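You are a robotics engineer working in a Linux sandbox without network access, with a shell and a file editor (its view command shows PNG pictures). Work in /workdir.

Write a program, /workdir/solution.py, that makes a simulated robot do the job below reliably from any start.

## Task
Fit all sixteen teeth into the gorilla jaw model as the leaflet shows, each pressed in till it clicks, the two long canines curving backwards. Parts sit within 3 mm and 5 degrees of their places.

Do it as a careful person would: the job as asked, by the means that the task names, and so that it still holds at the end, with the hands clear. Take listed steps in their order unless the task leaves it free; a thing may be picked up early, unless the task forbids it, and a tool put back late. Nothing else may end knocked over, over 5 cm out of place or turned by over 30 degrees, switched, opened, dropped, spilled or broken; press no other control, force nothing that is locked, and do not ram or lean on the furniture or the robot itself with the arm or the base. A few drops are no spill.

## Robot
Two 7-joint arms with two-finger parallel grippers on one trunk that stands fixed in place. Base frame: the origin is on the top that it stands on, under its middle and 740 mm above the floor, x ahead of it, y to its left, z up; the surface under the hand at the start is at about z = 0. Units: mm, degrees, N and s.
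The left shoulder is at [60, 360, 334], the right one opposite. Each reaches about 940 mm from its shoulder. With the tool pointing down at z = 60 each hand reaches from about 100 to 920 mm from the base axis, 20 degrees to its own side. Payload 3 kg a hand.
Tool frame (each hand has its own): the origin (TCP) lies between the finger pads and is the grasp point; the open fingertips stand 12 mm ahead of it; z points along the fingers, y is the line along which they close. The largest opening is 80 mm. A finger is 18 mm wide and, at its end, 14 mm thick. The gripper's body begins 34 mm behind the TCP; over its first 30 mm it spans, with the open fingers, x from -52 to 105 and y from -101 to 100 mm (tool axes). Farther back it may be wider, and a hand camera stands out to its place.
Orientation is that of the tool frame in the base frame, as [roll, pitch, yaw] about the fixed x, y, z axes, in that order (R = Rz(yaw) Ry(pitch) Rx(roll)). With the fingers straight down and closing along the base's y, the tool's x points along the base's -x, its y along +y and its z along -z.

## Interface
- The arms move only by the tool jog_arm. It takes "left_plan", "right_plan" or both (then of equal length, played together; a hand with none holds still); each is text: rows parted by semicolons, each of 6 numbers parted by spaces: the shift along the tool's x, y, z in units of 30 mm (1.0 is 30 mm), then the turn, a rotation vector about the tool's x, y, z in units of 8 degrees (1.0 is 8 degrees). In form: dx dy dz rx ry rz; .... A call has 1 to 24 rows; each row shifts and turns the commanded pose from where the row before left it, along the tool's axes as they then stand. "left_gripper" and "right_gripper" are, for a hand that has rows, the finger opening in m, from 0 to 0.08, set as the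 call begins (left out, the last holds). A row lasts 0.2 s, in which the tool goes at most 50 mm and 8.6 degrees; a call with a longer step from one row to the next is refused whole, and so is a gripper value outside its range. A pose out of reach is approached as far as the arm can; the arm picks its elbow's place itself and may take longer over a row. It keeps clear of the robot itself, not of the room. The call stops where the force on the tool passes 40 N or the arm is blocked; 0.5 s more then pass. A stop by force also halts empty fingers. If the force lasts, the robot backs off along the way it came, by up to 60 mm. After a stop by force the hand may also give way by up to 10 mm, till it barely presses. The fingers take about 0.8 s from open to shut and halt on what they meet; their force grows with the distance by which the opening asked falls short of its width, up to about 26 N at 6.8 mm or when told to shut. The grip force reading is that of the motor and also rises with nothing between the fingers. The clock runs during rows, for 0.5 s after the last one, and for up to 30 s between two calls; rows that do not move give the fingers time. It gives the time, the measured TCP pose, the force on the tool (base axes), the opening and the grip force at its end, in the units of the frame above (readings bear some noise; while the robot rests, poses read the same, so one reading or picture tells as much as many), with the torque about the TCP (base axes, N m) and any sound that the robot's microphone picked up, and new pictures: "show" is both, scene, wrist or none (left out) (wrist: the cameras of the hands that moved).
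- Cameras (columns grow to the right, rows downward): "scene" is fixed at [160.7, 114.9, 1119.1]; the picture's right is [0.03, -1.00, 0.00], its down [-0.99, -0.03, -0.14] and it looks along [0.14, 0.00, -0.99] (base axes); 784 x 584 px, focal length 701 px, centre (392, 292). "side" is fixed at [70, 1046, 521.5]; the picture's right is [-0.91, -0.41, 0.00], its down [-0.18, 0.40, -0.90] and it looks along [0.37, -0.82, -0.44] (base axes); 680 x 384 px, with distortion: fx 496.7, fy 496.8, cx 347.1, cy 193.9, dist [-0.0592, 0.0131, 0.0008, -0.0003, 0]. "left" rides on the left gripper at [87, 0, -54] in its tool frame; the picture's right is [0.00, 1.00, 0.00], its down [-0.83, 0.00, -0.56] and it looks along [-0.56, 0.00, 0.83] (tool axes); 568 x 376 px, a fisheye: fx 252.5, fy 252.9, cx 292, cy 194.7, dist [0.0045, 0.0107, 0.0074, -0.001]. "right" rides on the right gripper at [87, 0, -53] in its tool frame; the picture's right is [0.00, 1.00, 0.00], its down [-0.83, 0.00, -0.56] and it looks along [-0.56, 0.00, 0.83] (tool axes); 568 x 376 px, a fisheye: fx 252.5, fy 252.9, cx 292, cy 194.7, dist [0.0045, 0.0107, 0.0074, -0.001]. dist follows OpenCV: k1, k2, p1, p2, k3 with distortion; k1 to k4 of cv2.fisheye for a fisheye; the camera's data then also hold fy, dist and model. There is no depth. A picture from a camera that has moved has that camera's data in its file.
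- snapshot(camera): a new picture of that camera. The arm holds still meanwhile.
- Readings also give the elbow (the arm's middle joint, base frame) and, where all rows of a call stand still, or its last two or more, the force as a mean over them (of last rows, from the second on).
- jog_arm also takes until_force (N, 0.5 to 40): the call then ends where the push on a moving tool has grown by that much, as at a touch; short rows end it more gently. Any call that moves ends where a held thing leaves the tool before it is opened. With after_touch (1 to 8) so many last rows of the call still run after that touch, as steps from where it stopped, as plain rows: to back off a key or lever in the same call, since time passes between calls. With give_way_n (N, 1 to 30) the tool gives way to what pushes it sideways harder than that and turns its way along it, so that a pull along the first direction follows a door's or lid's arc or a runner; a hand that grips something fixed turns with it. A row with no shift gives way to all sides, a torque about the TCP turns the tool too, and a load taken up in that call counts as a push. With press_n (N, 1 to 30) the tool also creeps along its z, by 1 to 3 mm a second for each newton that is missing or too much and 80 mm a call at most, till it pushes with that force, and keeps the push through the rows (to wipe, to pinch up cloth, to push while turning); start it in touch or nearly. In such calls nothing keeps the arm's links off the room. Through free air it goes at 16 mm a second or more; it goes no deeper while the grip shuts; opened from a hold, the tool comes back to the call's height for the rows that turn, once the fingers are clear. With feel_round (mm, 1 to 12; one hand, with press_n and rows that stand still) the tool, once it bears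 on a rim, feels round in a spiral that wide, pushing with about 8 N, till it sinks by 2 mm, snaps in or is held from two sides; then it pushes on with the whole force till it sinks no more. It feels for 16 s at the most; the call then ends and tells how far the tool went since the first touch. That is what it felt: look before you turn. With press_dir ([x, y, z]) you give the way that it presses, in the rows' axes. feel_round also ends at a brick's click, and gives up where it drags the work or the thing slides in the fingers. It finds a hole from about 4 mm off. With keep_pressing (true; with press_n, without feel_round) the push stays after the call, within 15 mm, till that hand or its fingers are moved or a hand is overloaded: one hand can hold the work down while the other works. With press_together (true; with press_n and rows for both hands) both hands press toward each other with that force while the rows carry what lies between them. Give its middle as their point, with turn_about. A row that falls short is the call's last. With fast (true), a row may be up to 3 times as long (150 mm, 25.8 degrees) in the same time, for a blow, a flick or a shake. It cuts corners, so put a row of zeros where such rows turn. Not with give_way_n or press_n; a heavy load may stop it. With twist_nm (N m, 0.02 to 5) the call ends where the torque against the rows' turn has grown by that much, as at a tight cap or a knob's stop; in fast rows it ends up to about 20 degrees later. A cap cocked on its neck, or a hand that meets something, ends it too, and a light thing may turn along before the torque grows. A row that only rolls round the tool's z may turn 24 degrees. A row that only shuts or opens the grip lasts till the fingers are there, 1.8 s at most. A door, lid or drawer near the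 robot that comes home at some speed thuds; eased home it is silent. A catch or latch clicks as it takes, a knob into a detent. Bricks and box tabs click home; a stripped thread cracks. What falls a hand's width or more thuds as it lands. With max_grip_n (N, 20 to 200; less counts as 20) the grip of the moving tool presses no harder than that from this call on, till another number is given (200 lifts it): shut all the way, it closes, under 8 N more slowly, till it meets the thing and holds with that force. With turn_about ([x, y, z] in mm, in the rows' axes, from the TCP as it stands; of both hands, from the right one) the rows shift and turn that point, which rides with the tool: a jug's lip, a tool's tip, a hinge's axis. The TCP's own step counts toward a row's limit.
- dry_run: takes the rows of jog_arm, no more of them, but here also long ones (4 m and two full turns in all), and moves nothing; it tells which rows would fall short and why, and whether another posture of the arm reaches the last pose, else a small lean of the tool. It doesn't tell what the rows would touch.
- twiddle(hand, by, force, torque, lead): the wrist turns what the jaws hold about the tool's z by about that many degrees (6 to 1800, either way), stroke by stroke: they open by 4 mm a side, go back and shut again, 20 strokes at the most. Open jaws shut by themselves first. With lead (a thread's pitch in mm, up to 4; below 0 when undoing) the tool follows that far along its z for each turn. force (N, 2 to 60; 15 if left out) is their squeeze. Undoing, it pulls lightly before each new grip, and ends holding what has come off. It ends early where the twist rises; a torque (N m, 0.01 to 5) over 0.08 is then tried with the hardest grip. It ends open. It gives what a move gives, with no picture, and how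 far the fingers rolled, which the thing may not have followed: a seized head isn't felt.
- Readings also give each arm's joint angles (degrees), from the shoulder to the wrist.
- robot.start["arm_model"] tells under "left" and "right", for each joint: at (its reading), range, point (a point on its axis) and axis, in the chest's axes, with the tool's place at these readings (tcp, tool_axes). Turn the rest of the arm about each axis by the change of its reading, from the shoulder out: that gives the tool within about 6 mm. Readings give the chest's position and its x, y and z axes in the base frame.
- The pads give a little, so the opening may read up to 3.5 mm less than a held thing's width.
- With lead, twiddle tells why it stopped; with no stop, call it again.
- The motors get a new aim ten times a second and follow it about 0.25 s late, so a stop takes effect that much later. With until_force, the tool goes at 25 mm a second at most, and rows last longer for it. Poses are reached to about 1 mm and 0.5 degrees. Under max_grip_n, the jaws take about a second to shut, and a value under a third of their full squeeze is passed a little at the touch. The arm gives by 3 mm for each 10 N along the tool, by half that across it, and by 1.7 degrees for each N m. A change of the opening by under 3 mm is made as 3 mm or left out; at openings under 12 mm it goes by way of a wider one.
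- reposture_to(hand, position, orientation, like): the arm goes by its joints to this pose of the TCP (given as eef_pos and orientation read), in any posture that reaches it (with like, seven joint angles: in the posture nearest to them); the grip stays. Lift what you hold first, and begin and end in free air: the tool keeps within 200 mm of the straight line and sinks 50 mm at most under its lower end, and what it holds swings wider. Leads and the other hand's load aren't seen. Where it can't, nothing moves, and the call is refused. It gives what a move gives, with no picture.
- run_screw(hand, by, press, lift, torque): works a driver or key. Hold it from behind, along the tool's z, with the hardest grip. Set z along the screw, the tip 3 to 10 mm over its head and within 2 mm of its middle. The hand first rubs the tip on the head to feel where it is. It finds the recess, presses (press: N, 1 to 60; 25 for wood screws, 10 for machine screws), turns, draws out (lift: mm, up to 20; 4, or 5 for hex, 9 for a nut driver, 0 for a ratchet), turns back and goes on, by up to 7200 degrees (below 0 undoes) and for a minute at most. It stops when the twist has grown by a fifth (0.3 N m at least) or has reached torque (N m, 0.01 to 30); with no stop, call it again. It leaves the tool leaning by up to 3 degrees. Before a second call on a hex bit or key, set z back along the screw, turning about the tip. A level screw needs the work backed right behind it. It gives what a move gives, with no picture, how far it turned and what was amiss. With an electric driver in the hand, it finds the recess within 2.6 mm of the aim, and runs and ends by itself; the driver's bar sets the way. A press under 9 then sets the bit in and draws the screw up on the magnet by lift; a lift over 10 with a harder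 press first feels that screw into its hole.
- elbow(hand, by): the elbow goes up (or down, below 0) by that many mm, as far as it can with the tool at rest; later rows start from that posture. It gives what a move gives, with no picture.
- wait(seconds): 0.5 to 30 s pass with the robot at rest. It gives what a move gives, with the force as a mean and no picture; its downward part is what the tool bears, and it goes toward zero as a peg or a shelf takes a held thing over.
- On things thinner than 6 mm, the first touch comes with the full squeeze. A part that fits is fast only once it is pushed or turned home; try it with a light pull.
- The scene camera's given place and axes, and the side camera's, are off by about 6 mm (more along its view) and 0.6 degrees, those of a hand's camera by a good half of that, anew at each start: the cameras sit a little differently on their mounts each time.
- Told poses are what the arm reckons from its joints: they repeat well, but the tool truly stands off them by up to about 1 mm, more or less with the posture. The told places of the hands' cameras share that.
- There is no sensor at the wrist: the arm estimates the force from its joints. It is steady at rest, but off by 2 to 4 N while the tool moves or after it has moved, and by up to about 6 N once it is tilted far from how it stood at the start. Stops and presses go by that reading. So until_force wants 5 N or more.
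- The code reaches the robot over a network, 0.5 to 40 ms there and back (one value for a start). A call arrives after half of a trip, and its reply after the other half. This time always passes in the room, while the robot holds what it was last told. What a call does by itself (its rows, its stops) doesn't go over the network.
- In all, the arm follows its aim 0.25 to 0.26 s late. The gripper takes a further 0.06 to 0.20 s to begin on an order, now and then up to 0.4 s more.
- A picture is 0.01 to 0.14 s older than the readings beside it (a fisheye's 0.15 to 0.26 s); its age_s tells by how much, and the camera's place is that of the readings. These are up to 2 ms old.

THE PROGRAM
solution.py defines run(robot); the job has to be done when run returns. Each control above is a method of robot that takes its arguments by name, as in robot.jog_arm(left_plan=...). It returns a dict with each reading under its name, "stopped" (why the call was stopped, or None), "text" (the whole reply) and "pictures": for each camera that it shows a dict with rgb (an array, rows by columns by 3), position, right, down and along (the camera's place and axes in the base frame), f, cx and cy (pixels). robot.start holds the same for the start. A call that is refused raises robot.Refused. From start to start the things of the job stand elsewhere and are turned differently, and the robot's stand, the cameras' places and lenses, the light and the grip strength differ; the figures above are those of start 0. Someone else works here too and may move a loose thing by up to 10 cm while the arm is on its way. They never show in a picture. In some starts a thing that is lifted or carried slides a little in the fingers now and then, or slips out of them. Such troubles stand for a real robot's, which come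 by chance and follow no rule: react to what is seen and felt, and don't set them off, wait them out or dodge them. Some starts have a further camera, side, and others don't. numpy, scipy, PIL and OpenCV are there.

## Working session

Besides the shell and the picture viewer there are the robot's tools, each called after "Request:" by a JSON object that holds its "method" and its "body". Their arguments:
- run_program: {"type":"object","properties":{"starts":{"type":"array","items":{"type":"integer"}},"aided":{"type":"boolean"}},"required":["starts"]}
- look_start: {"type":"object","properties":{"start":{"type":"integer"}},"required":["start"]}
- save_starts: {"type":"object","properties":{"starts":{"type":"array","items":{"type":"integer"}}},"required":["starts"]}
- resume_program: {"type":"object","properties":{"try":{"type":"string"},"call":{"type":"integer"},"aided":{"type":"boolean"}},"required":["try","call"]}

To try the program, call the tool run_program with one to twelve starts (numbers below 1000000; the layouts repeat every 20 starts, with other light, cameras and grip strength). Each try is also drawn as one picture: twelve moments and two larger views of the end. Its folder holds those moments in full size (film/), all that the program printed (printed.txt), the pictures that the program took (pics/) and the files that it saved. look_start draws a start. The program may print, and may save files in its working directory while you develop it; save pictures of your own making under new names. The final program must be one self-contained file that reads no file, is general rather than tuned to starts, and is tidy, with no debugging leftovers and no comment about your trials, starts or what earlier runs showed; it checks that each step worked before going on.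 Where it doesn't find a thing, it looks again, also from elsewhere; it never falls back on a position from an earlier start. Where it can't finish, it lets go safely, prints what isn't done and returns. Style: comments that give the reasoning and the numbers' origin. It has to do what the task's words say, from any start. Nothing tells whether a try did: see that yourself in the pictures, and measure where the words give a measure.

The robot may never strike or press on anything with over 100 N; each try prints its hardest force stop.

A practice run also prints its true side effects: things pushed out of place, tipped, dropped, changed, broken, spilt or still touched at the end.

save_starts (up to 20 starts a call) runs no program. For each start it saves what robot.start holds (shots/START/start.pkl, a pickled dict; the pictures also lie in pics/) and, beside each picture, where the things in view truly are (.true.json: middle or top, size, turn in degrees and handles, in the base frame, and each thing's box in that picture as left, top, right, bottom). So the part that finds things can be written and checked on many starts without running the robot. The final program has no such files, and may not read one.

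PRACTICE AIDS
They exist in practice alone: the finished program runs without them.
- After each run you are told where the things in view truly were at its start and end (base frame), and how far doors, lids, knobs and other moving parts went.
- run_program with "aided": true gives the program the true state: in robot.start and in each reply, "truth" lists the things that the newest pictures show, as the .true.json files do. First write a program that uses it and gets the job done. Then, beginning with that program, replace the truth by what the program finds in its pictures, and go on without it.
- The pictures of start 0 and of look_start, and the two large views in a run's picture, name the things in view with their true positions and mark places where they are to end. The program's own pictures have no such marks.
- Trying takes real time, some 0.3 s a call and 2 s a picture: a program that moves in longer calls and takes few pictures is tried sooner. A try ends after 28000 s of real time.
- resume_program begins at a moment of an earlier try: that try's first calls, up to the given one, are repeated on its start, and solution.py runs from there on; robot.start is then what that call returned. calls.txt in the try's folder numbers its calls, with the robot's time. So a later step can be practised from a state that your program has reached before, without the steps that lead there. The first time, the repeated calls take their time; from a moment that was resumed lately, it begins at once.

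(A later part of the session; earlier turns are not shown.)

Request:
{"method": "run_program", "body": {"starts": [207,208,209,210,211,212,213,214]}}

```text
start 207: the program ran to its end; ended at 1658 s after 1051 calls; force stops 0; side effects: none; picture: runs/041_start207/film.png
truly, at the start (base frame, mm): gorilla jaw model middle [310.0, 11.0, 47.0], turned 88.0 degrees; molar tooth middle [250.0, 265.0, 11.0], turned 159.0 degrees; incisor tooth middle [512.0, 159.0, 9.0], turned 153.0 degrees; canine tooth middle [459.0, 453.0, 11.0], turned 113.0 degrees; premolar tooth middle [418.0, 141.0, 10.0], turned -101.0 degrees; molar tooth middle [277.0, 387.0, 12.0], turned 46.0 degrees; incisor tooth middle [450.0, 317.0, 7.0], turned 59.0 degrees; molar tooth middle [475.0, 309.0, 12.0], turned 127.0 degrees; premolar tooth middle [271.0, 189.0, 10.0], turned 146.0 degrees; molar tooth middle [380.0, -352.0, 11.0], turned 159.0 degrees; premolar tooth middle [435.0, -222.0, 10.0], turned -151.0 degrees; incisor tooth middle [447.0, -364.0, 7.0], turned -99.0 degrees; molar tooth middle [266.0, -363.0, 11.0], turned -33.0 degrees; premolar tooth middle [471.0, -272.0, 10.0], turned 160.0 degrees; canine tooth middle [325.0, -407.0, 11.0], turned 123.0 degrees; molar tooth middle [261.0, -222.0, 11.0], turned -176.0 degrees
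truly, at the end (base frame, mm): gorilla jaw model middle [310.0, 11.0, 47.0], turned 88.0 degrees; molar tooth middle [287.0, -38.0, 52.0], turned -92.0 degrees; incisor tooth middle [408.0, 35.0, 55.0], turned -91.0 degrees; canine tooth middle [392.0, -40.0, 63.0], turned 88.0 degrees; premolar tooth middle [344.0, -40.0, 53.0], turned -93.0 degrees; molar tooth middle [290.0, 62.0, 52.0], turned -92.0 degrees; incisor tooth middle [406.0, -19.0, 55.0], turned -91.0 degrees; molar tooth middle [260.0, 63.0, 52.0], turned -92.0 degrees; premolar tooth middle [347.0, 60.0, 53.0], turned -92.0 degrees; molar tooth middle [317.0, -39.0, 52.0], turned -92.0 degrees; premolar tooth middle [366.0, -40.0, 53.0], turned 88.0 degrees; incisor tooth middle [409.0, 17.0, 55.0], turned 88.0 degrees; molar tooth middle [321.0, 61.0, 52.0], turned -92.0 degrees; premolar tooth middle [370.0, 59.0, 53.0], turned -92.0 degrees; canine tooth middle [395.0, 58.0, 63.0], turned 87.0 degrees; molar tooth middle [256.0, -37.0, 52.0], turned -92.0 degrees
Beginning anew: the tooth slipped out.
Beginning anew: the incisor isn't where it was.
All sixteen teeth have clicked home.
calls 1051 pics 97 fitted 16 cpu 226 MB 347

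start 208: the program ran to its end; ended at 2137 s after 1146 calls; force stops 0; side effects: none; picture: runs/041_start208/film.png
truly, at the start (base frame, mm): gorilla jaw model middle [373.0, 140.0, 47.0], turned -90.0 degrees; molar tooth middle [328.0, 551.0, 11.0], turned -46.0 degrees; incisor tooth middle [277.0, 429.0, 9.0], turned -115.0 degrees; canine tooth middle [295.0, 288.0, 11.0], turned 151.0 degrees; premolar tooth middle [239.0, 288.0, 10.0], turned 104.0 degrees; molar tooth middle [432.0, 512.0, 12.0], turned -152.0 degrees; incisor tooth middle [512.0, 293.0, 9.0], turned 174.0 degrees; molar tooth middle [294.0, 481.0, 11.0], turned 57.0 degrees; premolar tooth middle [434.0, 350.0, 10.0], turned 125.0 degrees; molar tooth middle [357.0, 12.0, 11.0], turned 130.0 degrees; premolar tooth middle [270.0, -166.0, 10.0], turned 173.0 degrees; incisor tooth middle [473.0, -180.0, 7.0], turned 59.0 degrees; molar tooth middle [475.0, -130.0, 11.0], turned 17.0 degrees; premolar tooth middle [282.0, -10.0, 10.0], turned 96.0 degrees; canine tooth middle [384.0, -87.0, 39.0], turned 6.0 degrees; molar tooth middle [377.0, -248.0, 11.0], turned 114.0 degrees
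truly, at the end (base frame, mm): gorilla jaw model middle [373.0, 141.0, 47.0], turned -90.0 degrees; molar tooth middle [395.0, 91.0, 52.0], turned 90.0 degrees; incisor tooth middle [274.0, 132.0, 55.0], turned -91.0 degrees; canine tooth middle [290.0, 190.0, 63.0], turned -91.0 degrees; premolar tooth middle [315.0, 191.0, 53.0], turned -90.0 degrees; molar tooth middle [364.0, 91.0, 52.0], turned 89.0 degrees; incisor tooth middle [276.0, 167.0, 55.0], turned -89.0 degrees; molar tooth middle [364.0, 191.0, 52.0], turned -89.0 degrees; premolar tooth middle [338.0, 91.0, 53.0], turned -92.0 degrees; molar tooth middle [395.0, 191.0, 52.0], turned -90.0 degrees; premolar tooth middle [338.0, 191.0, 53.0], turned -90.0 degrees; incisor tooth middle [274.0, 150.0, 55.0], turned -90.0 degrees; molar tooth middle [425.0, 190.0, 52.0], turned 89.0 degrees; premolar tooth middle [315.0, 91.0, 53.0], turned -92.0 degrees; canine tooth middle [289.0, 92.0, 63.0], turned -89.0 degrees; molar tooth middle [425.0, 90.0, 52.0], turned 90.0 degrees
Beginning anew: from close by, there is no room to take the incisor.
Beginning anew: from close by, there is no room to take the incisor.
Beginning anew: from close by, there is no room to take the incisor.
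All sixteen teeth have clicked home.
calls 1146 pics 102 fitted 16 cpu 468 MB 351

start 209: the program ran to its end; ended at 1624 s after 963 calls; force stops 0; side effects: none; picture: runs/041_start209/film.png
truly, at the start (base frame, mm): gorilla jaw model middle [426.0, 28.0, 47.0], turned -91.0 degrees; molar tooth middle [490.0, 236.0, 11.0], turned 139.0 degrees; incisor tooth middle [473.0, 146.0, 7.0], turned -160.0 degrees; canine tooth middle [519.0, 314.0, 11.0], turned -92.0 degrees; premolar tooth middle [329.0, 304.0, 10.0], turned 24.0 degrees; molar tooth middle [524.0, 410.0, 12.0], turned 120.0 degrees; incisor tooth middle [296.0, 458.0, 9.0], turned -74.0 degrees; molar tooth middle [493.0, 166.0, 12.0], turned -172.0 degrees; premolar tooth middle [447.0, 460.0, 10.0], turned -39.0 degrees; molar tooth middle [430.0, -379.0, 11.0], turned 175.0 degrees; premolar tooth middle [295.0, -251.0, 10.0], turned -88.0 degrees; incisor tooth middle [508.0, -329.0, 7.0], turned 113.0 degrees; molar tooth middle [463.0, -299.0, 11.0], turned -156.0 degrees; premolar tooth middle [305.0, -323.0, 10.0], turned 124.0 degrees; canine tooth middle [334.0, -367.0, 11.0], turned 41.0 degrees; molar tooth middle [361.0, -103.0, 11.0], turned 168.0 degrees
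truly, at the end (base frame, mm): gorilla jaw model middle [427.0, 28.0, 47.0], turned -91.0 degrees; molar tooth middle [417.0, -22.0, 52.0], turned 89.0 degrees; incisor tooth middle [330.0, 56.0, 55.0], turned -92.0 degrees; canine tooth middle [344.0, 78.0, 63.0], turned -92.0 degrees; premolar tooth middle [369.0, 79.0, 53.0], turned -92.0 degrees; molar tooth middle [479.0, 77.0, 52.0], turned 89.0 degrees; incisor tooth middle [328.0, 21.0, 55.0], turned -92.0 degrees; molar tooth middle [449.0, 78.0, 52.0], turned -91.0 degrees; premolar tooth middle [392.0, 78.0, 53.0], turned -91.0 degrees; molar tooth middle [478.0, -23.0, 52.0], turned 89.0 degrees; premolar tooth middle [390.0, -22.0, 53.0], turned -91.0 degrees; incisor tooth middle [329.0, 3.0, 55.0], turned 90.0 degrees; molar tooth middle [447.0, -22.0, 52.0], turned 89.0 degrees; premolar tooth middle [368.0, -21.0, 53.0], turned -92.0 degrees; canine tooth middle [342.0, -20.0, 63.0], turned -93.0 degrees; molar tooth middle [418.0, 78.0, 52.0], turned 88.0 degrees
Beginning anew: from close by, there is no room to take the incisor.
Beginning anew: from close by, there is no room to take the incisor.
All sixteen teeth have clicked home.
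calls 963 pics 95 fitted 16 cpu 231 MB 344

start 210: the program ran to its end; ended at 2183 s after 1183 calls; force stops 0; side effects: none; picture: runs/041_start210/film.png
truly, at the start (base frame, mm): gorilla jaw model middle [306.0, 91.0, 47.0], turned -88.0 degrees; molar tooth middle [283.0, 254.0, 11.0], turned 91.0 degrees; incisor tooth middle [360.0, 230.0, 9.0], turned 74.0 degrees; canine tooth middle [510.0, 161.0, 11.0], turned 72.0 degrees; premolar tooth middle [480.0, 478.0, 10.0], turned -143.0 degrees; molar tooth middle [331.0, 492.0, 12.0], turned 40.0 degrees; incisor tooth middle [556.0, 256.0, 9.0], turned 120.0 degrees; molar tooth middle [438.0, 353.0, 12.0], turned 55.0 degrees; premolar tooth middle [267.0, 415.0, 10.0], turned 14.0 degrees; molar tooth middle [486.0, -75.0, 11.0], turned 179.0 degrees; premolar tooth middle [488.0, -284.0, 10.0], turned -142.0 degrees; incisor tooth middle [315.0, -272.0, 7.0], turned -169.0 degrees; molar tooth middle [307.0, -185.0, 11.0], turned 68.0 degrees; premolar tooth middle [348.0, -52.0, 10.0], turned -150.0 degrees; canine tooth middle [547.0, -169.0, 11.0], turned -35.0 degrees; molar tooth middle [385.0, -302.0, 11.0], turned 13.0 degrees
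truly, at the end (base frame, mm): gorilla jaw model middle [306.0, 92.0, 47.0], turned -88.0 degrees; molar tooth middle [296.0, 142.0, 52.0], turned -88.0 degrees; incisor tooth middle [210.0, 62.0, 55.0], turned -87.0 degrees; canine tooth middle [224.0, 40.0, 63.0], turned -89.0 degrees; premolar tooth middle [269.0, 141.0, 53.0], turned -88.0 degrees; molar tooth middle [326.0, 143.0, 52.0], turned -89.0 degrees; incisor tooth middle [208.0, 80.0, 55.0], turned 92.0 degrees; molar tooth middle [329.0, 43.0, 52.0], turned 92.0 degrees; premolar tooth middle [272.0, 41.0, 53.0], turned -89.0 degrees; molar tooth middle [360.0, 44.0, 52.0], turned 92.0 degrees; premolar tooth middle [247.0, 140.0, 53.0], turned -88.0 degrees; incisor tooth middle [209.0, 116.0, 55.0], turned -88.0 degrees; molar tooth middle [357.0, 144.0, 52.0], turned -89.0 degrees; premolar tooth middle [250.0, 40.0, 53.0], turned -88.0 degrees; canine tooth middle [221.0, 138.0, 63.0], turned -89.0 degrees; molar tooth middle [299.0, 42.0, 52.0], turned 92.0 degrees
Beginning anew: the tooth slipped out.
Beginning anew: the molar didn't come along.
Beginning anew: the molar isn't where it was.
Beginning anew: from close by, there is no room to take the incisor.
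All sixteen teeth have clicked home.
calls 1183 pics 111 fitted 16 cpu 499 MB 344

start 211: the program ran to its end; ended at 1695 s after 1006 calls; force stops 0; side effects: none; picture: runs/041_start211/film.png
truly, at the start (base frame, mm): gorilla jaw model middle [443.0, 62.0, 47.0], turned -87.0 degrees; molar tooth middle [292.0, 330.0, 11.0], turned -93.0 degrees; incisor tooth middle [340.0, 458.0, 9.0], turned 92.0 degrees; canine tooth middle [525.0, 333.0, 11.0], turned -112.0 degrees; premolar tooth middle [355.0, 219.0, 10.0], turned 68.0 degrees; molar tooth middle [538.0, 385.0, 12.0], turned -51.0 degrees; incisor tooth middle [380.0, 215.0, 9.0], turned 18.0 degrees; molar tooth middle [392.0, 471.0, 12.0], turned -64.0 degrees; premolar tooth middle [492.0, 249.0, 10.0], turned 121.0 degrees; molar tooth middle [385.0, -333.0, 11.0], turned -177.0 degrees; premolar tooth middle [534.0, -259.0, 10.0], turned 95.0 degrees; incisor tooth middle [497.0, -126.0, 7.0], turned 146.0 degrees; molar tooth middle [354.0, -141.0, 11.0], turned 39.0 degrees; premolar tooth middle [498.0, -179.0, 10.0], turned -90.0 degrees; canine tooth middle [533.0, -149.0, 11.0], turned -116.0 degrees; molar tooth middle [312.0, -299.0, 11.0], turned -100.0 degrees
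truly, at the end (base frame, mm): gorilla jaw model middle [444.0, 62.0, 47.0], turned -87.0 degrees; molar tooth middle [467.0, 13.0, 52.0], turned 93.0 degrees; incisor tooth middle [344.0, 65.0, 55.0], turned -85.0 degrees; canine tooth middle [357.0, 106.0, 63.0], turned -88.0 degrees; premolar tooth middle [388.0, 9.0, 53.0], turned -86.0 degrees; molar tooth middle [437.0, 11.0, 52.0], turned 93.0 degrees; incisor tooth middle [345.0, 83.0, 55.0], turned -87.0 degrees; molar tooth middle [432.0, 111.0, 52.0], turned 92.0 degrees; premolar tooth middle [405.0, 110.0, 53.0], turned 93.0 degrees; molar tooth middle [498.0, 15.0, 52.0], turned 93.0 degrees; premolar tooth middle [411.0, 10.0, 53.0], turned -89.0 degrees; incisor tooth middle [345.0, 48.0, 55.0], turned 94.0 degrees; molar tooth middle [462.0, 113.0, 52.0], turned 93.0 degrees; premolar tooth middle [383.0, 109.0, 53.0], turned -85.0 degrees; canine tooth middle [362.0, 8.0, 63.0], turned -88.0 degrees; molar tooth middle [492.0, 115.0, 52.0], turned 93.0 degrees
All sixteen teeth have clicked home.
calls 1006 pics 96 fitted 16 cpu 255 MB 344

start 212: the program ran to its end; ended at 2106 s after 1221 calls; force stops 0; side effects: none; picture: runs/041_start212/film.png
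truly, at the start (base frame, mm): gorilla jaw model middle [263.0, 69.0, 47.0], turned -91.0 degrees; molar tooth middle [457.0, 341.0, 11.0], turned 143.0 degrees; incisor tooth middle [438.0, 428.0, 9.0], turned -54.0 degrees; canine tooth middle [386.0, 211.0, 11.0], turned -6.0 degrees; premolar tooth middle [445.0, 480.0, 10.0], turned 38.0 degrees; molar tooth middle [252.0, 355.0, 12.0], turned 13.0 degrees; incisor tooth middle [269.0, 447.0, 9.0], turned 86.0 degrees; molar tooth middle [258.0, 315.0, 12.0], turned -152.0 degrees; premolar tooth middle [430.0, 220.0, 10.0], turned -21.0 degrees; molar tooth middle [251.0, -101.0, 11.0], turned -129.0 degrees; premolar tooth middle [316.0, -307.0, 10.0], turned -26.0 degrees; incisor tooth middle [472.0, -130.0, 7.0], turned -115.0 degrees; molar tooth middle [473.0, -182.0, 11.0], turned 111.0 degrees; premolar tooth middle [371.0, -265.0, 10.0], turned 45.0 degrees; canine tooth middle [399.0, -365.0, 11.0], turned -80.0 degrees; molar tooth middle [448.0, -58.0, 11.0], turned 86.0 degrees
truly, at the end (base frame, mm): gorilla jaw model middle [263.0, 69.0, 47.0], turned -91.0 degrees; molar tooth middle [314.0, 18.0, 52.0], turned 89.0 degrees; incisor tooth middle [166.0, 44.0, 55.0], turned 89.0 degrees; canine tooth middle [179.0, 21.0, 63.0], turned -91.0 degrees; premolar tooth middle [228.0, 120.0, 53.0], turned -91.0 degrees; molar tooth middle [253.0, 19.0, 52.0], turned -91.0 degrees; incisor tooth middle [166.0, 97.0, 55.0], turned -90.0 degrees; molar tooth middle [254.0, 119.0, 52.0], turned 89.0 degrees; premolar tooth middle [204.0, 20.0, 53.0], turned -92.0 degrees; molar tooth middle [285.0, 119.0, 52.0], turned -91.0 degrees; premolar tooth middle [205.0, 120.0, 53.0], turned -90.0 degrees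; incisor tooth middle [164.0, 61.0, 55.0], turned 88.0 degrees; molar tooth middle [315.0, 118.0, 52.0], turned -91.0 degrees; premolar tooth middle [227.0, 20.0, 53.0], turned -92.0 degrees; canine tooth middle [180.0, 119.0, 63.0], turned -91.0 degrees; molar tooth middle [284.0, 19.0, 52.0], turned 90.0 degrees
Beginning anew: from close by, there is no room to take the molar.
Beginning anew: the hand met something on its way down to the premolar.
Beginning anew: from close by, there is no room to take the incisor.
Beginning anew: from close by, there is no room to take the incisor.
Beginning anew: the incisor can't be brought anywhere as it is held.
All sixteen teeth have clicked home.
calls 1221 pics 110 fitted 16 cpu 334 MB 354

start 213: the program ran to its end; ended at 1974 s after 1158 calls; force stops 0; side effects: none; picture: runs/041_start213/film.png
truly, at the start (base frame, mm): gorilla jaw model middle [386.0, -10.0, 47.0], turned -90.0 degrees; molar tooth middle [260.0, 323.0, 11.0], turned -140.0 degrees; incisor tooth middle [466.0, 100.0, 7.0], turned 59.0 degrees; canine tooth middle [351.0, 374.0, 11.0], turned 5.0 degrees; premolar tooth middle [237.0, 152.0, 10.0], turned 23.0 degrees; molar tooth middle [342.0, 105.0, 12.0], turned -147.0 degrees; incisor tooth middle [218.0, 246.0, 9.0], turned -64.0 degrees; molar tooth middle [440.0, 336.0, 12.0], turned -121.0 degrees; premolar tooth middle [484.0, 175.0, 10.0], turned 23.0 degrees; molar tooth middle [320.0, -132.0, 11.0], turned 64.0 degrees; premolar tooth middle [473.0, -399.0, 10.0], turned -43.0 degrees; incisor tooth middle [427.0, -144.0, 7.0], turned 21.0 degrees; molar tooth middle [247.0, -328.0, 11.0], turned 11.0 degrees; premolar tooth middle [430.0, -256.0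, 10.0], turned 162.0 degrees; canine tooth middle [327.0, -452.0, 11.0], turned -171.0 degrees; molar tooth middle [281.0, -228.0, 11.0], turned 3.0 degrees
truly, at the end (base frame, mm): gorilla jaw model middle [386.0, -10.0, 47.0], turned -90.0 degrees; molar tooth middle [437.0, 40.0, 52.0], turned -90.0 degrees; incisor tooth middle [287.0, -19.0, 55.0], turned -90.0 degrees; canine tooth middle [302.0, -59.0, 63.0], turned -90.0 degrees; premolar tooth middle [350.0, 40.0, 53.0], turned -90.0 degrees; molar tooth middle [376.0, -60.0, 52.0], turned -90.0 degrees; incisor tooth middle [287.0, -1.0, 55.0], turned -90.0 degrees; molar tooth middle [376.0, 40.0, 52.0], turned -90.0 degrees; premolar tooth middle [350.0, -60.0, 53.0], turned -90.0 degrees; molar tooth middle [437.0, -60.0, 52.0], turned 90.0 degrees; premolar tooth middle [327.0, 40.0, 53.0], turned -89.0 degrees; incisor tooth middle [289.0, -37.0, 55.0], turned 91.0 degrees; molar tooth middle [407.0, -60.0, 52.0], turned 90.0 degrees; premolar tooth middle [327.0, -60.0, 53.0], turned -91.0 degrees; canine tooth middle [302.0, 39.0, 63.0], turned -91.0 degrees; molar tooth middle [407.0, 40.0, 52.0], turned -90.0 degrees
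Beginning anew: from close by, there is no room to take the premolar.
Beginning anew: from close by, there is no room to take the incisor.
All sixteen teeth have clicked home.
calls 1158 pics 104 fitted 16 cpu 316 MB 343

start 214: the program ran to its end; ended at 3428 s after 1797 calls; force stops 0; side effects: jaw molar13 on the floor; picture: runs/041_start214/film.png
truly, at the start (base frame, mm): gorilla jaw model middle [376.0, -60.0, 47.0], turned -91.0 degrees; molar tooth middle [458.0, 146.0, 11.0], turned -87.0 degrees; incisor tooth middle [241.0, 256.0, 9.0], turned 14.0 degrees; canine tooth middle [464.0, 274.0, 11.0], turned -104.0 degrees; premolar tooth middle [254.0, 71.0, 10.0], turned -83.0 degrees; molar tooth middle [295.0, 196.0, 11.0], turned 59.0 degrees; incisor tooth middle [213.0, 226.0, 9.0], turned -45.0 degrees; molar tooth middle [431.0, 362.0, 12.0], turned 33.0 degrees; premolar tooth middle [471.0, 331.0, 10.0], turned -71.0 degrees; molar tooth middle [416.0, -199.0, 11.0], turned -51.0 degrees; premolar tooth middle [350.0, -443.0, 10.0], turned -94.0 degrees; incisor tooth middle [349.0, -491.0, 7.0], turned 81.0 degrees; molar tooth middle [233.0, -313.0, 11.0], turned -124.0 degrees; premolar tooth middle [230.0, -248.0, 10.0], turned 116.0 degrees; canine tooth middle [477.0, -392.0, 11.0], turned -38.0 degrees; molar tooth middle [479.0, -320.0, 11.0], turned -82.0 degrees
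truly, at the end (base frame, mm): gorilla jaw model middle [375.0, -60.0, 47.0], turned -91.0 degrees; molar tooth middle [397.0, -10.0, 52.0], turned -91.0 degrees; incisor tooth middle [276.0, -67.0, 55.0], turned -91.0 degrees; canine tooth middle [291.0, -107.0, 63.0], turned -92.0 degrees; premolar tooth middle [339.0, -109.0, 53.0], turned -90.0 degrees; molar tooth middle [396.0, -110.0, 52.0], turned -91.0 degrees; incisor tooth middle [278.0, -85.0, 55.0], turned -90.0 degrees; molar tooth middle [428.0, -10.0, 52.0], turned -91.0 degrees; premolar tooth middle [318.0, -9.0, 53.0], turned -91.0 degrees; molar tooth middle [426.0, -110.0, 52.0], turned -91.0 degrees; premolar tooth middle [316.0, -109.0, 53.0], turned -93.0 degrees; incisor tooth middle [279.0, -31.0, 55.0], turned -91.0 degrees; molar tooth middle [367.0, -9.0, 52.0], turned -91.0 degrees; premolar tooth middle [340.0, -9.0, 53.0], turned -91.0 degrees; canine tooth middle [292.0, -9.0, 63.0], turned -91.0 degrees; molar tooth middle [485.0, -732.0, -729.0], turned -170.0 degrees
Beginning anew: the tooth slipped out.
Not every molar could be fitted; going on with the other teeth.
Beginning anew: the tooth slipped out.
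Beginning anew: from close by, there is no room to take the incisor.
Beginning anew: from close by, there is no room to take the incisor.
Beginning anew: from close by, there is no room to take the incisor.
Not every molar could be fitted; going on with the other teeth.
Not done: molar.
calls 1797 pics 310 fitted 15 cpu 961 MB 344
```

```bash
cd /workdir; ls runs/041_start214 | head; grep -n "slipped" runs/041_start214/log.txt; n=$(grep -n "slipped" runs/041_start214/log.txt | head -1 | cut -d: -f1); sed -n "$((n-40)),$((n+15))p" runs/041_start214/log.txt | cut -c1-220
```

```text
calls.txt
film
film.png
log.pkl
log.txt
pics
printed.txt
rgb.bin
solution.py
193:!! SETBACK advance the tooth slipped out
194:PRINT Beginning anew: the tooth slipped out.
447:!! SETBACK advance the tooth slipped out
448:PRINT Beginning anew: the tooth slipped out.
   [283] jog_arm right p=[367.8  -9.4  67.7] F=[-0.5  1.3  0.3] gap=32.6 heard=None stop=None
== shift molar mid=[293.1 190.3  13.2] tilt=76 head=-117 floor=0.0 trust=0.89 fail=1 t=470 cpu=98 MB=340
   [287] pic 36 right
  refresh Rack True [-0.2 -0.4 -0.8] -0.22
  took molar mid=[292.6 190.4  13.2] tilt=75 head=-114 floor=0.0 trust=1.24 fail=1 right p=[292.9 195.1  20. ] lean=0 slack=5.5 w=37.3 cost=11.2 drop=0.0 gap 36.2 
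== stand_up molar mid=[530.  240.   13.2] tilt=76 head=-177 floor=0.0 trust=0.50 fail=2 t=509 cpu=104 MB=340
   [303] pic 37 right
  took molar mid=[533.  238.5  13.5] tilt=65 head=-176 floor=0.0 trust=1.57 fail=2 right p=[530.  238.3  16.5] lean=45 slack=5.5 w=29.1 cost=4.3 drop=0.0 gap 27.8 
   [314] pic 38 right
  in hand: shift [0.2 0.5 0.5] turn [-0.1  0.3 -0.5] support 0.95 
  refresh Rack True [ 0.1 -0.3  0.6] -0.20
  bring right p=[330.9 123.2  44.5] lean=20 slack=4.0 w=29.1 cost=3.3 drop=5.6 hole=(-75,26)
   [315] jog_arm right p=[330.2 122.6  79.1] F=[0.1 1.1 0.1] gap=27.8 heard=None stop=None
   [316] jog_arm right p=[330.7 123.1  44.3] F=[ 0.6  1.5 -0.1] gap=27.8 heard=None stop=None
   [317] jog_arm right p=[330.7 123.2  44.4] F=[0.8 1.8 0. ] gap=37.0 heard=None stop=None
== fit molar mid=[329.5 122.7  34.4] tilt=0 head=0 floor=0.0 trust=0.50 fail=3 t=539 cpu=106 MB=340
   [321] pic 39 right
  refresh Rack True [-0.   0.6  0.2] 0.20
  took molar mid=[329.3 123.4  34.5] tilt=1 head=111 floor=0.0 trust=1.68 fail=3 right p=[329.3 123.5  43. ] lean=1 slack=5.5 w=26.0 cost=1.8 drop=0.0 gap 24.6 
   [332] pic 40 right
  in hand: shift [ 0.3  0.2 -0. ] turn [ 1.9  0.5 -0.4] support 0.60 
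  refresh Jaw True [ 0.2  0.3 -0.1] -0.02
  bring right p=[ 397.6 -109.9   66.7] lean=2 slack=3.5 w=26.0 cost=1.2 drop=0.0 hole=(50,22)
   [333] jog_arm right p=[ 397.4 -109.5  108.8] F=[-0.3  2.4 -0.8] gap=24.6 heard=None stop=None
   [334] jog_arm right p=[ 397.1 -110.3   70.2] F=[0.9 2.5 0. ] gap=24.6 heard=None stop=None
   [335] jog_arm right p=[ 397.  -110.3   68.3] F=[-0.4 -0.7  2.9] gap=24.6 heard=None stop=None
   [336] jog_arm right p=[ 397.  -110.3   68.1] F=[-1.2 -1.   6.2] gap=24.6 heard=None stop=None
   [337] jog_arm right p=[ 397.1 -110.3   67.9] F=[-3.1 -2.1 12.1] gap=24.6 heard=None stop=None
   [338] jog_arm right p=[ 397.1 -110.3   67.8] F=[-4.7 -3.1 17.4] gap=24.6 heard=None stop=None
   [339] jog_arm right p=[ 396.7 -110.    66.7] F=[-6.  -3.4 20.3] gap=24.6 heard=snap stop=None
   [340] jog_arm right p=[ 396.7 -109.9   66.7] F=[ 3.5  2.1 -0.1] gap=24.6 heard=None stop=None
   [341] jog_arm right p=[ 395.7 -109.9   66.7] F=[ 0.6  3.2 -0.1] gap=32.6 heard=None stop=None
== shift molar mid=[ 479.5 -314.3   13.3] tilt=65 head=97 floor=0.0 trust=1.23 fail=1 t=572 cpu=120 MB=340
   [345] pic 41 right
  took molar mid=[ 479.  -314.1   13.3] tilt=66 head=96 floor=0.0 trust=1.39 fail=1 right p=[ 479.  -314.1   21.9] lean=15 slack=5.5 w=29.0 cost=6.1 drop=0.0 gap 27.5 
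== stand_up molar mid=[ 590.  -390.    13.3] tilt=65 head=-83 floor=0.0 trust=0.50 fail=2 t=614 cpu=128 MB=340
   [361] pic 42 right
  took molar mid=[ 590.9 -391.9   13.4] tilt=74 head=-81 floor=0.0 trust=1.54 fail=2 right p=[ 591.3 -394.9   16.5] lean=45 slack=5.5 w=29.1 cost=4.0 drop=0.0 gap 28.0 
   [367] reposture_to right p=[ 581.3 -421.1  176.6] F=[-1.1  5.4 -0.4] gap=0.0 heard=thud stop=stopped (right hand): the held thing left the tool; the commanded pose is now the measured one
  SHORT 367 right aim [ 581.3 -421.1  176.6] is [ 581.3 -421.1  176.6] turn [0. 0. 0.] q [-17.4  19.4  -1.5 118.9  42.9  69.6  38.7] | time_s: 638.0 left_eef_pos: [380.5, 619.9, 329.6] left_orientation: [-180.0, 0.0, 179
!! SETBACK advance the tooth slipped out
PRINT Beginning anew: the tooth slipped out.
   [368] jog_arm right p=[ 581.3 -421.1  176.6] F=[-1.1  5.6 -0.4] gap=0.0 heard=thud, thud stop=None
   [371] pic 43 right
   [374] pic 44 right
   [377] pic 45 right
   [380] pic 46 right
  refresh Rack True [ 0.9 -0.8  1. ] -0.07
   [384] pic 47 right
   [387] pic 48 right
   [392] pic 49 right
   [397] pic 50 right
  refresh Jaw True [-1.  0. -0.] 0.02
   [400] pic 51 right
   [403] pic 52 right
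   [407] pic 53 right
```

View /workdir/runs/041_start214/film.png

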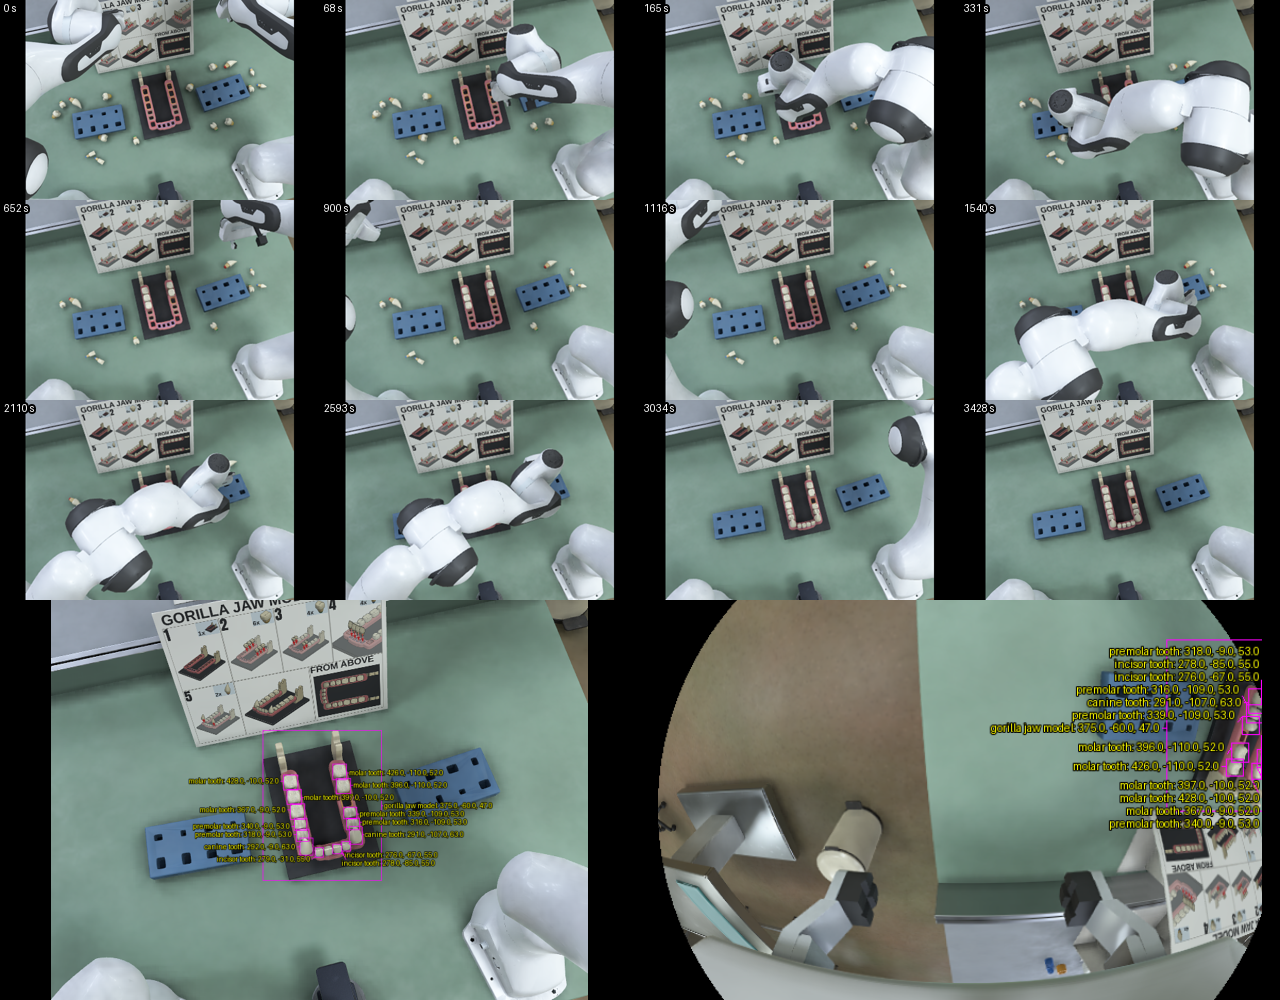

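```bash
cd /workdir; cp dev/core.py solution.py; cp dev/core.py dev/final_042.py; rm -rf /tmp/src_042; cp -r src /tmp/src_042; grep -n "open(\|pickle\|truth" solution.py; python -c "import solution; print(solution.run)"; sed -n 985,1050p solution.py
```

```text
<function run at 0x7f61f4e49bc0>
        self.confirm(self.move(R, p, **options))

    def shift(self, by, **options):
        return self.move(self.aim[0], self.aim[1] + by, **options)

    def grip(self, gap):
        self.shift(np.zeros(3), gap=gap, rest=4)  # a second of still rows, for the fingers
        return float(self.read("finger_gap"))

    def release(self, gap):
        self.grip(gap)
        self.load = None

    def holding(self):
        return self.load is not None and self.read("finger_gap") > 8  # an incisor, the thinnest, reads 14

    def look(self):
        self.readings.update(self.robot.snapshot(camera=self.name))
        (R, p), gap = self.pose(), float(self.read("finger_gap"))
        # The camera is fast to the tool, whereas its told place strays from the tool's with the posture.
        view = View(dict(self.readings["pictures"][self.name], position=p + R @ self.eye), self.mount, self.mat)
        self.mat = view.mat
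        finger = hand_boxes(gap, gap)[:len(FINGERS), :6].reshape(-1, 3, 2).transpose(0, 2, 1) + [[-2, 0, -2], [2, 3, 2]]
        view.hand = [(R, p, np.vstack([finger, np.sort(finger * (1, -1, 1), 1)]))]
        if self.holding():
            view.hand.append(self.load.hold.tooth(self.load.tooth.kind, R, p).solid(1))
        return view

    def swing(self, q, pose=None):
        """Go to joint angles, in pieces so short that the robot's own way is the straight one."""
        start = self.read("joint angles")
        run = length(np.diff(self.chain(np.linspace(start, q, 9))[1], axis=0)).sum()
        # A long piece gets up to 500 mm a second, and would fling a tooth that slips; one of 70 mm, half that.
        count = 4 * (int(max(*abs(q - start) / [50, 50, 60, 50, 90, 60, 170], run / 70 if self.load else 0)) + 1)
        way = start + np.linspace(0, 1, count + 1)[1:, None] * (q - start)
        poses = list(zip(*self.chain(way)[:2]))
        poses[-1] = pose or poses[-1]
        for last in range(3, count, 4):
            R, p = poses[last]
            angles = Rotation.from_matrix(R).as_euler("xyz", degrees=True)
            try:
                self.confirm(self.note(self.robot.reposture_to(
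                    hand=self.name, position=p.tolist(), orientation=angles.tolist(), like=way[last].tolist()), R, p))
            except self.robot.Refused:  # too near the robot itself; led by rows, the arm swings its elbow aside
                for R, p in poses[last - 3:last + 1]:
                    self.reach(R, p)


# ---------------------------------------------------------------- what is where

def padded(points, radius):
    return np.c_[points, np.full(len(points), radius)]


def post(x, y, radius, height):
    return padded(grid([x], [y], np.arange(0, height, 25)), radius)


JAW_SKIN = np.vstack([box_skin(*block, 5) for block in Jaw.BLOCKS])
RACK_SKIN = box_skin(*Rack.BLOCKS[0], 5)
# The scene camera's round foot, the plate on that and the rod, which leans back; then the
# arms' bases, with the berth that the robot itself keeps round them (dry_run tells it).
FURNITURE = np.vstack([post(0, 0, 50, 60), padded(box_skin((-70, -27, 88), (70, 27, 108), 7), 2),
                       padded(np.linspace((10, 0, 100), (-90, 0, 900), 33), 25),
                       *(post(x, y, *size) for x, *size in ((60, 104, 175), (-20, 115, 25)) for y in (-360, 360))])
WALL = padded(grid([30, 80, 130], np.arange(-800, 801, 25), [20, 60, 100]), 30)  # along the far edge, from its face
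```

Request:
{"method": "run_program", "body": {"starts": [215,216]}}

```text
start 215: the program ran to its end; ended at 1570 s after 990 calls; force stops 0; side effects: none; picture: runs/042_start215/film.png
truly, at the start (base frame, mm): gorilla jaw model middle [335.0, 87.0, 47.0], turned -84.0 degrees; molar tooth middle [503.0, 374.0, 11.0], turned -140.0 degrees; incisor tooth middle [356.0, 429.0, 9.0], turned -179.0 degrees; canine tooth middle [209.0, 309.0, 11.0], turned 72.0 degrees; premolar tooth middle [532.0, 98.0, 10.0], turned 28.0 degrees; molar tooth middle [504.0, 297.0, 12.0], turned -158.0 degrees; incisor tooth middle [512.0, 429.0, 9.0], turned 86.0 degrees; molar tooth middle [517.0, 237.0, 12.0], turned 98.0 degrees; premolar tooth middle [279.0, 241.0, 10.0], turned -161.0 degrees; molar tooth middle [506.0, -160.0, 11.0], turned 18.0 degrees; premolar tooth middle [295.0, -157.0, 10.0], turned -141.0 degrees; incisor tooth middle [460.0, -317.0, 7.0], turned -125.0 degrees; molar tooth middle [521.0, -278.0, 11.0], turned -27.0 degrees; premolar tooth middle [525.0, -77.0, 10.0], turned -149.0 degrees; canine tooth middle [237.0, -68.0, 11.0], turned 159.0 degrees; molar tooth middle [465.0, -73.0, 11.0], turned -117.0 degrees
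truly, at the end (base frame, mm): gorilla jaw model middle [335.0, 87.0, 47.0], turned -84.0 degrees; molar tooth middle [392.0, 43.0, 52.0], turned 97.0 degrees; incisor tooth middle [236.0, 103.0, 55.0], turned -86.0 degrees; canine tooth middle [257.0, 29.0, 63.0], turned -85.0 degrees; premolar tooth middle [272.0, 131.0, 53.0], turned -84.0 degrees; molar tooth middle [351.0, 139.0, 52.0], turned -84.0 degrees; incisor tooth middle [235.0, 85.0, 55.0], turned -84.0 degrees; molar tooth middle [331.0, 36.0, 52.0], turned 97.0 degrees; premolar tooth middle [282.0, 31.0, 53.0], turned 96.0 degrees; molar tooth middle [361.0, 40.0, 52.0], turned 96.0 degrees; premolar tooth middle [294.0, 133.0, 53.0], turned 97.0 degrees; incisor tooth middle [237.0, 68.0, 55.0], turned 97.0 degrees; molar tooth middle [381.0, 142.0, 52.0], turned -83.0 degrees; premolar tooth middle [305.0, 33.0, 53.0], turned -85.0 degrees; canine tooth middle [246.0, 127.0, 63.0], turned -82.0 degrees; molar tooth middle [320.0, 136.0, 52.0], turned -84.0 degrees
All sixteen teeth have clicked home.

start 216: the program ran to its end; ended at 2025 s after 1202 calls; force stops 0; side effects: none; picture: runs/042_start216/film.png
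truly, at the start (base frame, mm): gorilla jaw model middle [354.0, -12.0, 47.0], turned 91.0 degrees; molar tooth middle [449.0, 361.0, 11.0], turned -143.0 degrees; incisor tooth middle [496.0, 250.0, 7.0], turned 134.0 degrees; canine tooth middle [248.0, 351.0, 11.0], turned -147.0 degrees; premolar tooth middle [509.0, 284.0, 10.0], turned -42.0 degrees; molar tooth middle [451.0, 112.0, 12.0], turned -42.0 degrees; incisor tooth middle [180.0, 348.0, 9.0], turned -23.0 degrees; molar tooth middle [276.0, 158.0, 12.0], turned -137.0 degrees; premolar tooth middle [481.0, 174.0, 10.0], turned -95.0 degrees; molar tooth middle [335.0, -321.0, 11.0], turned 112.0 degrees; premolar tooth middle [535.0, -183.0, 10.0], turned 55.0 degrees; incisor tooth middle [472.0, -169.0, 7.0], turned -96.0 degrees; molar tooth middle [435.0, -413.0, 11.0], turned 96.0 degrees; premolar tooth middle [295.0, -371.0, 10.0], turned -27.0 degrees; canine tooth middle [291.0, -275.0, 11.0], turned 138.0 degrees; molar tooth middle [301.0, -180.0, 11.0], turned 108.0 degrees
truly, at the end (base frame, mm): gorilla jaw model middle [354.0, -12.0, 47.0], turned 91.0 degrees; molar tooth middle [364.0, -62.0, 52.0], turned -89.0 degrees; incisor tooth middle [450.0, 17.0, 55.0], turned -88.0 degrees; canine tooth middle [437.0, 39.0, 63.0], turned 91.0 degrees; premolar tooth middle [413.0, -61.0, 53.0], turned 92.0 degrees; molar tooth middle [334.0, -63.0, 52.0], turned -89.0 degrees; incisor tooth middle [451.0, -37.0, 55.0], turned 91.0 degrees; molar tooth middle [301.0, 37.0, 52.0], turned -89.0 degrees; premolar tooth middle [388.0, 39.0, 53.0], turned -89.0 degrees; molar tooth middle [362.0, 38.0, 52.0], turned 92.0 degrees; premolar tooth middle [411.0, 39.0, 53.0], turned -88.0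 degrees; incisor tooth middle [453.0, -1.0, 55.0], turned 92.0 degrees; molar tooth middle [331.0, 37.0, 52.0], turned 89.0 degrees; premolar tooth middle [391.0, -61.0, 53.0], turned -89.0 degrees; canine tooth middle [439.0, -59.0, 63.0], turned 90.0 degrees; molar tooth middle [303.0, -63.0, 52.0], turned -90.0 degrees
Beginning anew: from close by, there is no room to take the molar.
Beginning anew: the tooth slipped out.
Beginning anew: from close by, there is no room to take the incisor.
All sixteen teeth have clicked home.
```

```bash
cd /workdir; cat dev/t47.py; python dev/t47.py 24 42 2>&1 | tail -60
```

```text
import re,glob,pickle,sys,numpy as np
np.set_printoptions(precision=0,suppress=True,linewidth=200)
rows=[]
for f in sorted(glob.glob('runs/0[234]*/log.txt')):
    run=f[5:-8]
    if int(run[:3])<int(sys.argv[1]): continue
    try: L=pickle.load(open(f[:-3]+'pkl','rb'))
    except Exception: continue
    lines=open(f).read().split('\n'); calls=[l.split() for l in open(f'runs/{run}/calls.txt')]
    for i,l in enumerate(lines):
        m=re.match(r'\s+\[(\d+)\] (\w+) (\w+) p=\[([^\]]*)\].*heard=(\S+) stop=.*left the tool',l)
        if not m: continue
        n=int(m[1]); p=np.array(m[4].split(),float)
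        j=max(k for k in range(i) if lines[k].startswith('== ')); move,kind=lines[j].split()[1:3]
        took=[re.search(r'mid=\[([^\]]*)\]',x)[1] for x in lines[j:i] if x.startswith('  took')]
        if not took: continue
        src=np.array(took[0].split(),float)
        k0=next((k for k,d in enumerate(L['pics']) if d['n']>n),None)
        if k0 is None: continue
        before=[t for t in L['pics'][k0]['world']['teeth'] if t[0]==kind]; new=None
        for k in range(k0+1,min(k0+30,len(L['pics']))):
            c=[t for t in L['pics'][k]['world']['teeth'] if t[0]==kind and t[4]>.3 and all(np.linalg.norm(t[2]-b[2])>25 for b in before)]
            if c: new=c[0]; break
        d=np.linalg.norm((new[2]-p)[:2]) if new else np.nan
        since=''.join(c[3][0] for c in calls[max(d_['n'] for d_ in L['pics'] if d_['n']<n):n])
        rows.append((m[2][0],d,p[2],kind,run,move,since,src,p,new[2] if new else None,np.linalg.norm((p-src)[:2])))
for t in 'jr':
    d=np.array([r[1] for r in rows if r[0]==t]); print(t,len(d),'unfound',np.isnan(d).sum(),'pct 50/75/90/100',np.nanpercentile(d,[50,75,90,100]))
for k in ('molar','premolar','incisor','canine'):
    d=np.array([r[1] for r in rows if r[3]==k]); print(k,len(d),np.nanpercentile(d,[50,75,90,100]))
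for r in sorted(rows,key=lambda r:-np.nan_to_num(r[1],nan=999))[:int(sys.argv[2])]: print('%s d=%.0f z=%.0f'%r[:3],*r[3:10],'carried %.0f'%r[10])
z=np.array([(r[2],r[1]) for r in rows]); 
for lo,hi in ((0,100),(100,160),(160,220),(220,600)): s=z[(z[:,0]>=lo)&(z[:,0]<hi),1]; print('z',lo,hi,len(s),np.nanpercentile(s,[50,90,100]) if len(s) else '')
j 24 unfound 1 pct 50/75/90/100 [ 53. 106. 227. 597.]
r 30 unfound 1 pct 50/75/90/100 [  84.  160.  286. 1037.]
molar 20 [  79.  131.  317. 1037.]
premolar 12 [146. 250. 270. 597.]
incisor 12 [ 70. 115. 206. 352.]
canine 10 [ 62.  87. 145. 261.]
r d=1037 z=191 molar 032_start39 stand_up jjjjjr [380. 480.  14.] [391. 498. 191.] [ 291. -534.   11.] carried 22
j d=nan z=34 premolar 031_start33 shift jjjjjrjj [ 430. -250.   10.] [ 528. -451.   34.] None carried 224
r d=nan z=177 molar 041_start214 stand_up jjjjjr [ 591. -392.   13.] [ 581. -421.  177.] None carried 31
r d=945 z=144 molar 027_start27 shift jjjjjr [ 260. -359.   14.] [ 259. -360.  144.] [406. 574.  12.] carried 1
j d=597 z=23 premolar 034_start73 shift jjjjjrjj [ 431. -250.   10.] [ 526. -358.   23.] [380. 220.  28.] carried 144
r d=352 z=145 incisor 040_start203 fit jjjjjr [425. -44.  34.] [374.  39. 145.] [ 532. -276.    9.] carried 97
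r d=270 z=243 premolar 038_start114 stand_up jjjjjrrr [ 590. -421.   10.] [384.  72. 243.] [197. 268.   9.] carried 535
j d=261 z=140 canine 032_start39 stand_up jjjjjjjj [265. 237.  12.] [322. 233. 140.] [141. 421.  14.] carried 58
r d=252 z=145 premolar 036_start55 shift jjjjjr [535.  93.  10.] [587. 331. 145.] [718. 546.   9.] carried 243
j d=248 z=66 premolar 041_start207 shift jjjjjrrrrrrrrrrrrj [ 432. -218.   10.] [591. 355.  66.] [503. 587.   9.] carried 594
r d=216 z=185 incisor 038_start125 stand_up jjjjjrrr [560. 449.   8.] [479. -53. 185.] [ 538. -261.    9.] carried 508
r d=195 z=144 premolar 031_start30 stand_up jjjjjr [478. 482.  10.] [465. 414. 144.] [581. 571.   9.] carried 69
r d=160 z=142 molar 030_start25 stand_up jjjjjr [ 620. -271.   14.] [ 606. -257.  142.] [588. -98.  12.] carried 20
r d=151 z=144 molar 038_start143 shift jjjjjr [ 386. -250.   13.] [ 571. -238.  144.] [ 619. -382.   11.] carried 185
r d=146 z=145 premolar 031_start67 shift jjjjjrr [ 473. -268.   10.] [ 530. -414.  145.] [ 398. -349.    9.] carried 156
j d=143 z=144 molar 037_start107 shift jjjjjj [ 261. -359.   13.] [ 285. -359.  144.] [ 171. -273.   12.] carried 24
j d=132 z=136 canine 032_start66 stand_up jjjjj [225. -89.  12.] [228. -88. 136.] [ 169. -206.   13.] carried 3
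j d=119 z=74 incisor 031_start30 shift jjjjjrj [559. 258.   8.] [561. 359.  74.] [447. 324.   9.] carried 102
r d=119 z=139 molar 038_start121 shift jjjjjrr [479. 165.  14.] [533. 250. 139.] [439. 323.  11.] carried 100
r d=113 z=146 incisor 041_start214 stand_up jjjjjjr [ 348. -494.    7.] [ 374. -459.  146.] [ 460. -532.    7.] carried 44
r d=103 z=177 molar 038_start114 stand_up jjjjjrr [560. 236.  14.] [492.  44. 177.] [485. 147.  11.] carried 204
j d=92 z=76 molar 030_start25 shift jjjjjrj [ 516. -144.   14.] [ 560. -150.   76.] [ 506. -224.   11.] carried 44
j d=89 z=125 canine 037_start112 shift jjjjj [435. 172.  12.] [438. 170. 125.] [511. 220.  13.] carried 4
r d=85 z=163 incisor 036_start83 stand_up jjjjjjr [ 433. -286.    8.] [ 510. -136.  163.] [529. -54.   9.] carried 168
r d=84 z=145 canine 031_start33 stand_up jjjjjr [471. 420.  12.] [474. 419. 145.] [398. 454.  13.] carried 3
j d=82 z=145 premolar 038_start143 stand_up jjjjj [560. 391.  10.] [561. 393. 145.] [606. 325.  10.] carried 3
r d=82 z=150 molar 029_start1 stand_up jjjjjr [228. 150.  15.] [381.   7. 150.] [434.  70.  11.] carried 210
r d=79 z=144 molar 027_start40 shift jjjjjjr [321. 336.  14.] [339. 556. 144.] [296. 622.  11.] carried 220
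r d=79 z=160 incisor 034_start83 stand_up jjjjjjr [ 432. -286.    7.] [ 519. -194.  160.] [ 581. -242.    9.] carried 127
j d=75 z=123 canine 036_start96 stand_up jjjjj [ 560. -268.   12.] [ 560. -271.  123.] [ 486. -279.   13.] carried 3
r d=71 z=148 molar 038_start114 fit jjjjjr [330. 122.  34.] [384.  -0. 148.] [368.  69.  17.] carried 134
r d=61 z=143 molar 027_start37 stand_up jjjjjr [ 559. -360.   14.] [545. -84. 143.] [591. -44.  14.] carried 276
r d=61 z=156 incisor 032_start39 stand_up jjjjjrr [560. 210.   8.] [497. 227. 156.] [550. 259.   7.] carried 65
r d=60 z=146 molar 037_start126 fit jjjjjr [ 437. -193.   34.] [448.  25. 146.] [474. -30.  12.] carried 218
r d=57 z=151 molar 040_start203 fit jjjjjr [375. -48.  34.] [402.  84. 151.] [405.  28.  12.] carried 135
r d=56 z=145 molar 038_start114 fit jjjjjr [331. 122.  34.] [426. -99. 145.] [431. -43.  27.] carried 240
j d=54 z=109 incisor 027_start37 shift jjjjj [292. 293.   8.] [291. 292. 109.] [324. 335.   9.] carried 1
r d=53 z=146 incisor 040_start203 fit jjjjjr [426. -45.  34.] [372.  28. 146.] [342. -16.   9.] carried 91
j d=53 z=72 premolar 032_start39 shift jjjjjjrj [406. 366.  10.] [560. 330.  72.] [508. 342.   9.] carried 158
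j d=49 z=109 canine 037_start109 stand_up jjjjj [ 561. -211.   12.] [ 558. -212.  109.] [ 576. -258.   13.] carried 3
j d=47 z=124 canine 031_start77 stand_up jjjjj [590. 299.  12.] [587. 299. 124.] [591. 346.  13.] carried 3
j d=44 z=116 canine 027_start27 stand_up jjjjj [458. 448.  12.] [459. 451. 116.] [415. 450.  15.] carried 3
z 0 100 12 [ 41. 248. 597.]
z 100 160 36 [ 77. 223. 945.]
z 160 220 5 [ 160.  791. 1037.]
z 220 600 1 [270. 270. 270.]
```

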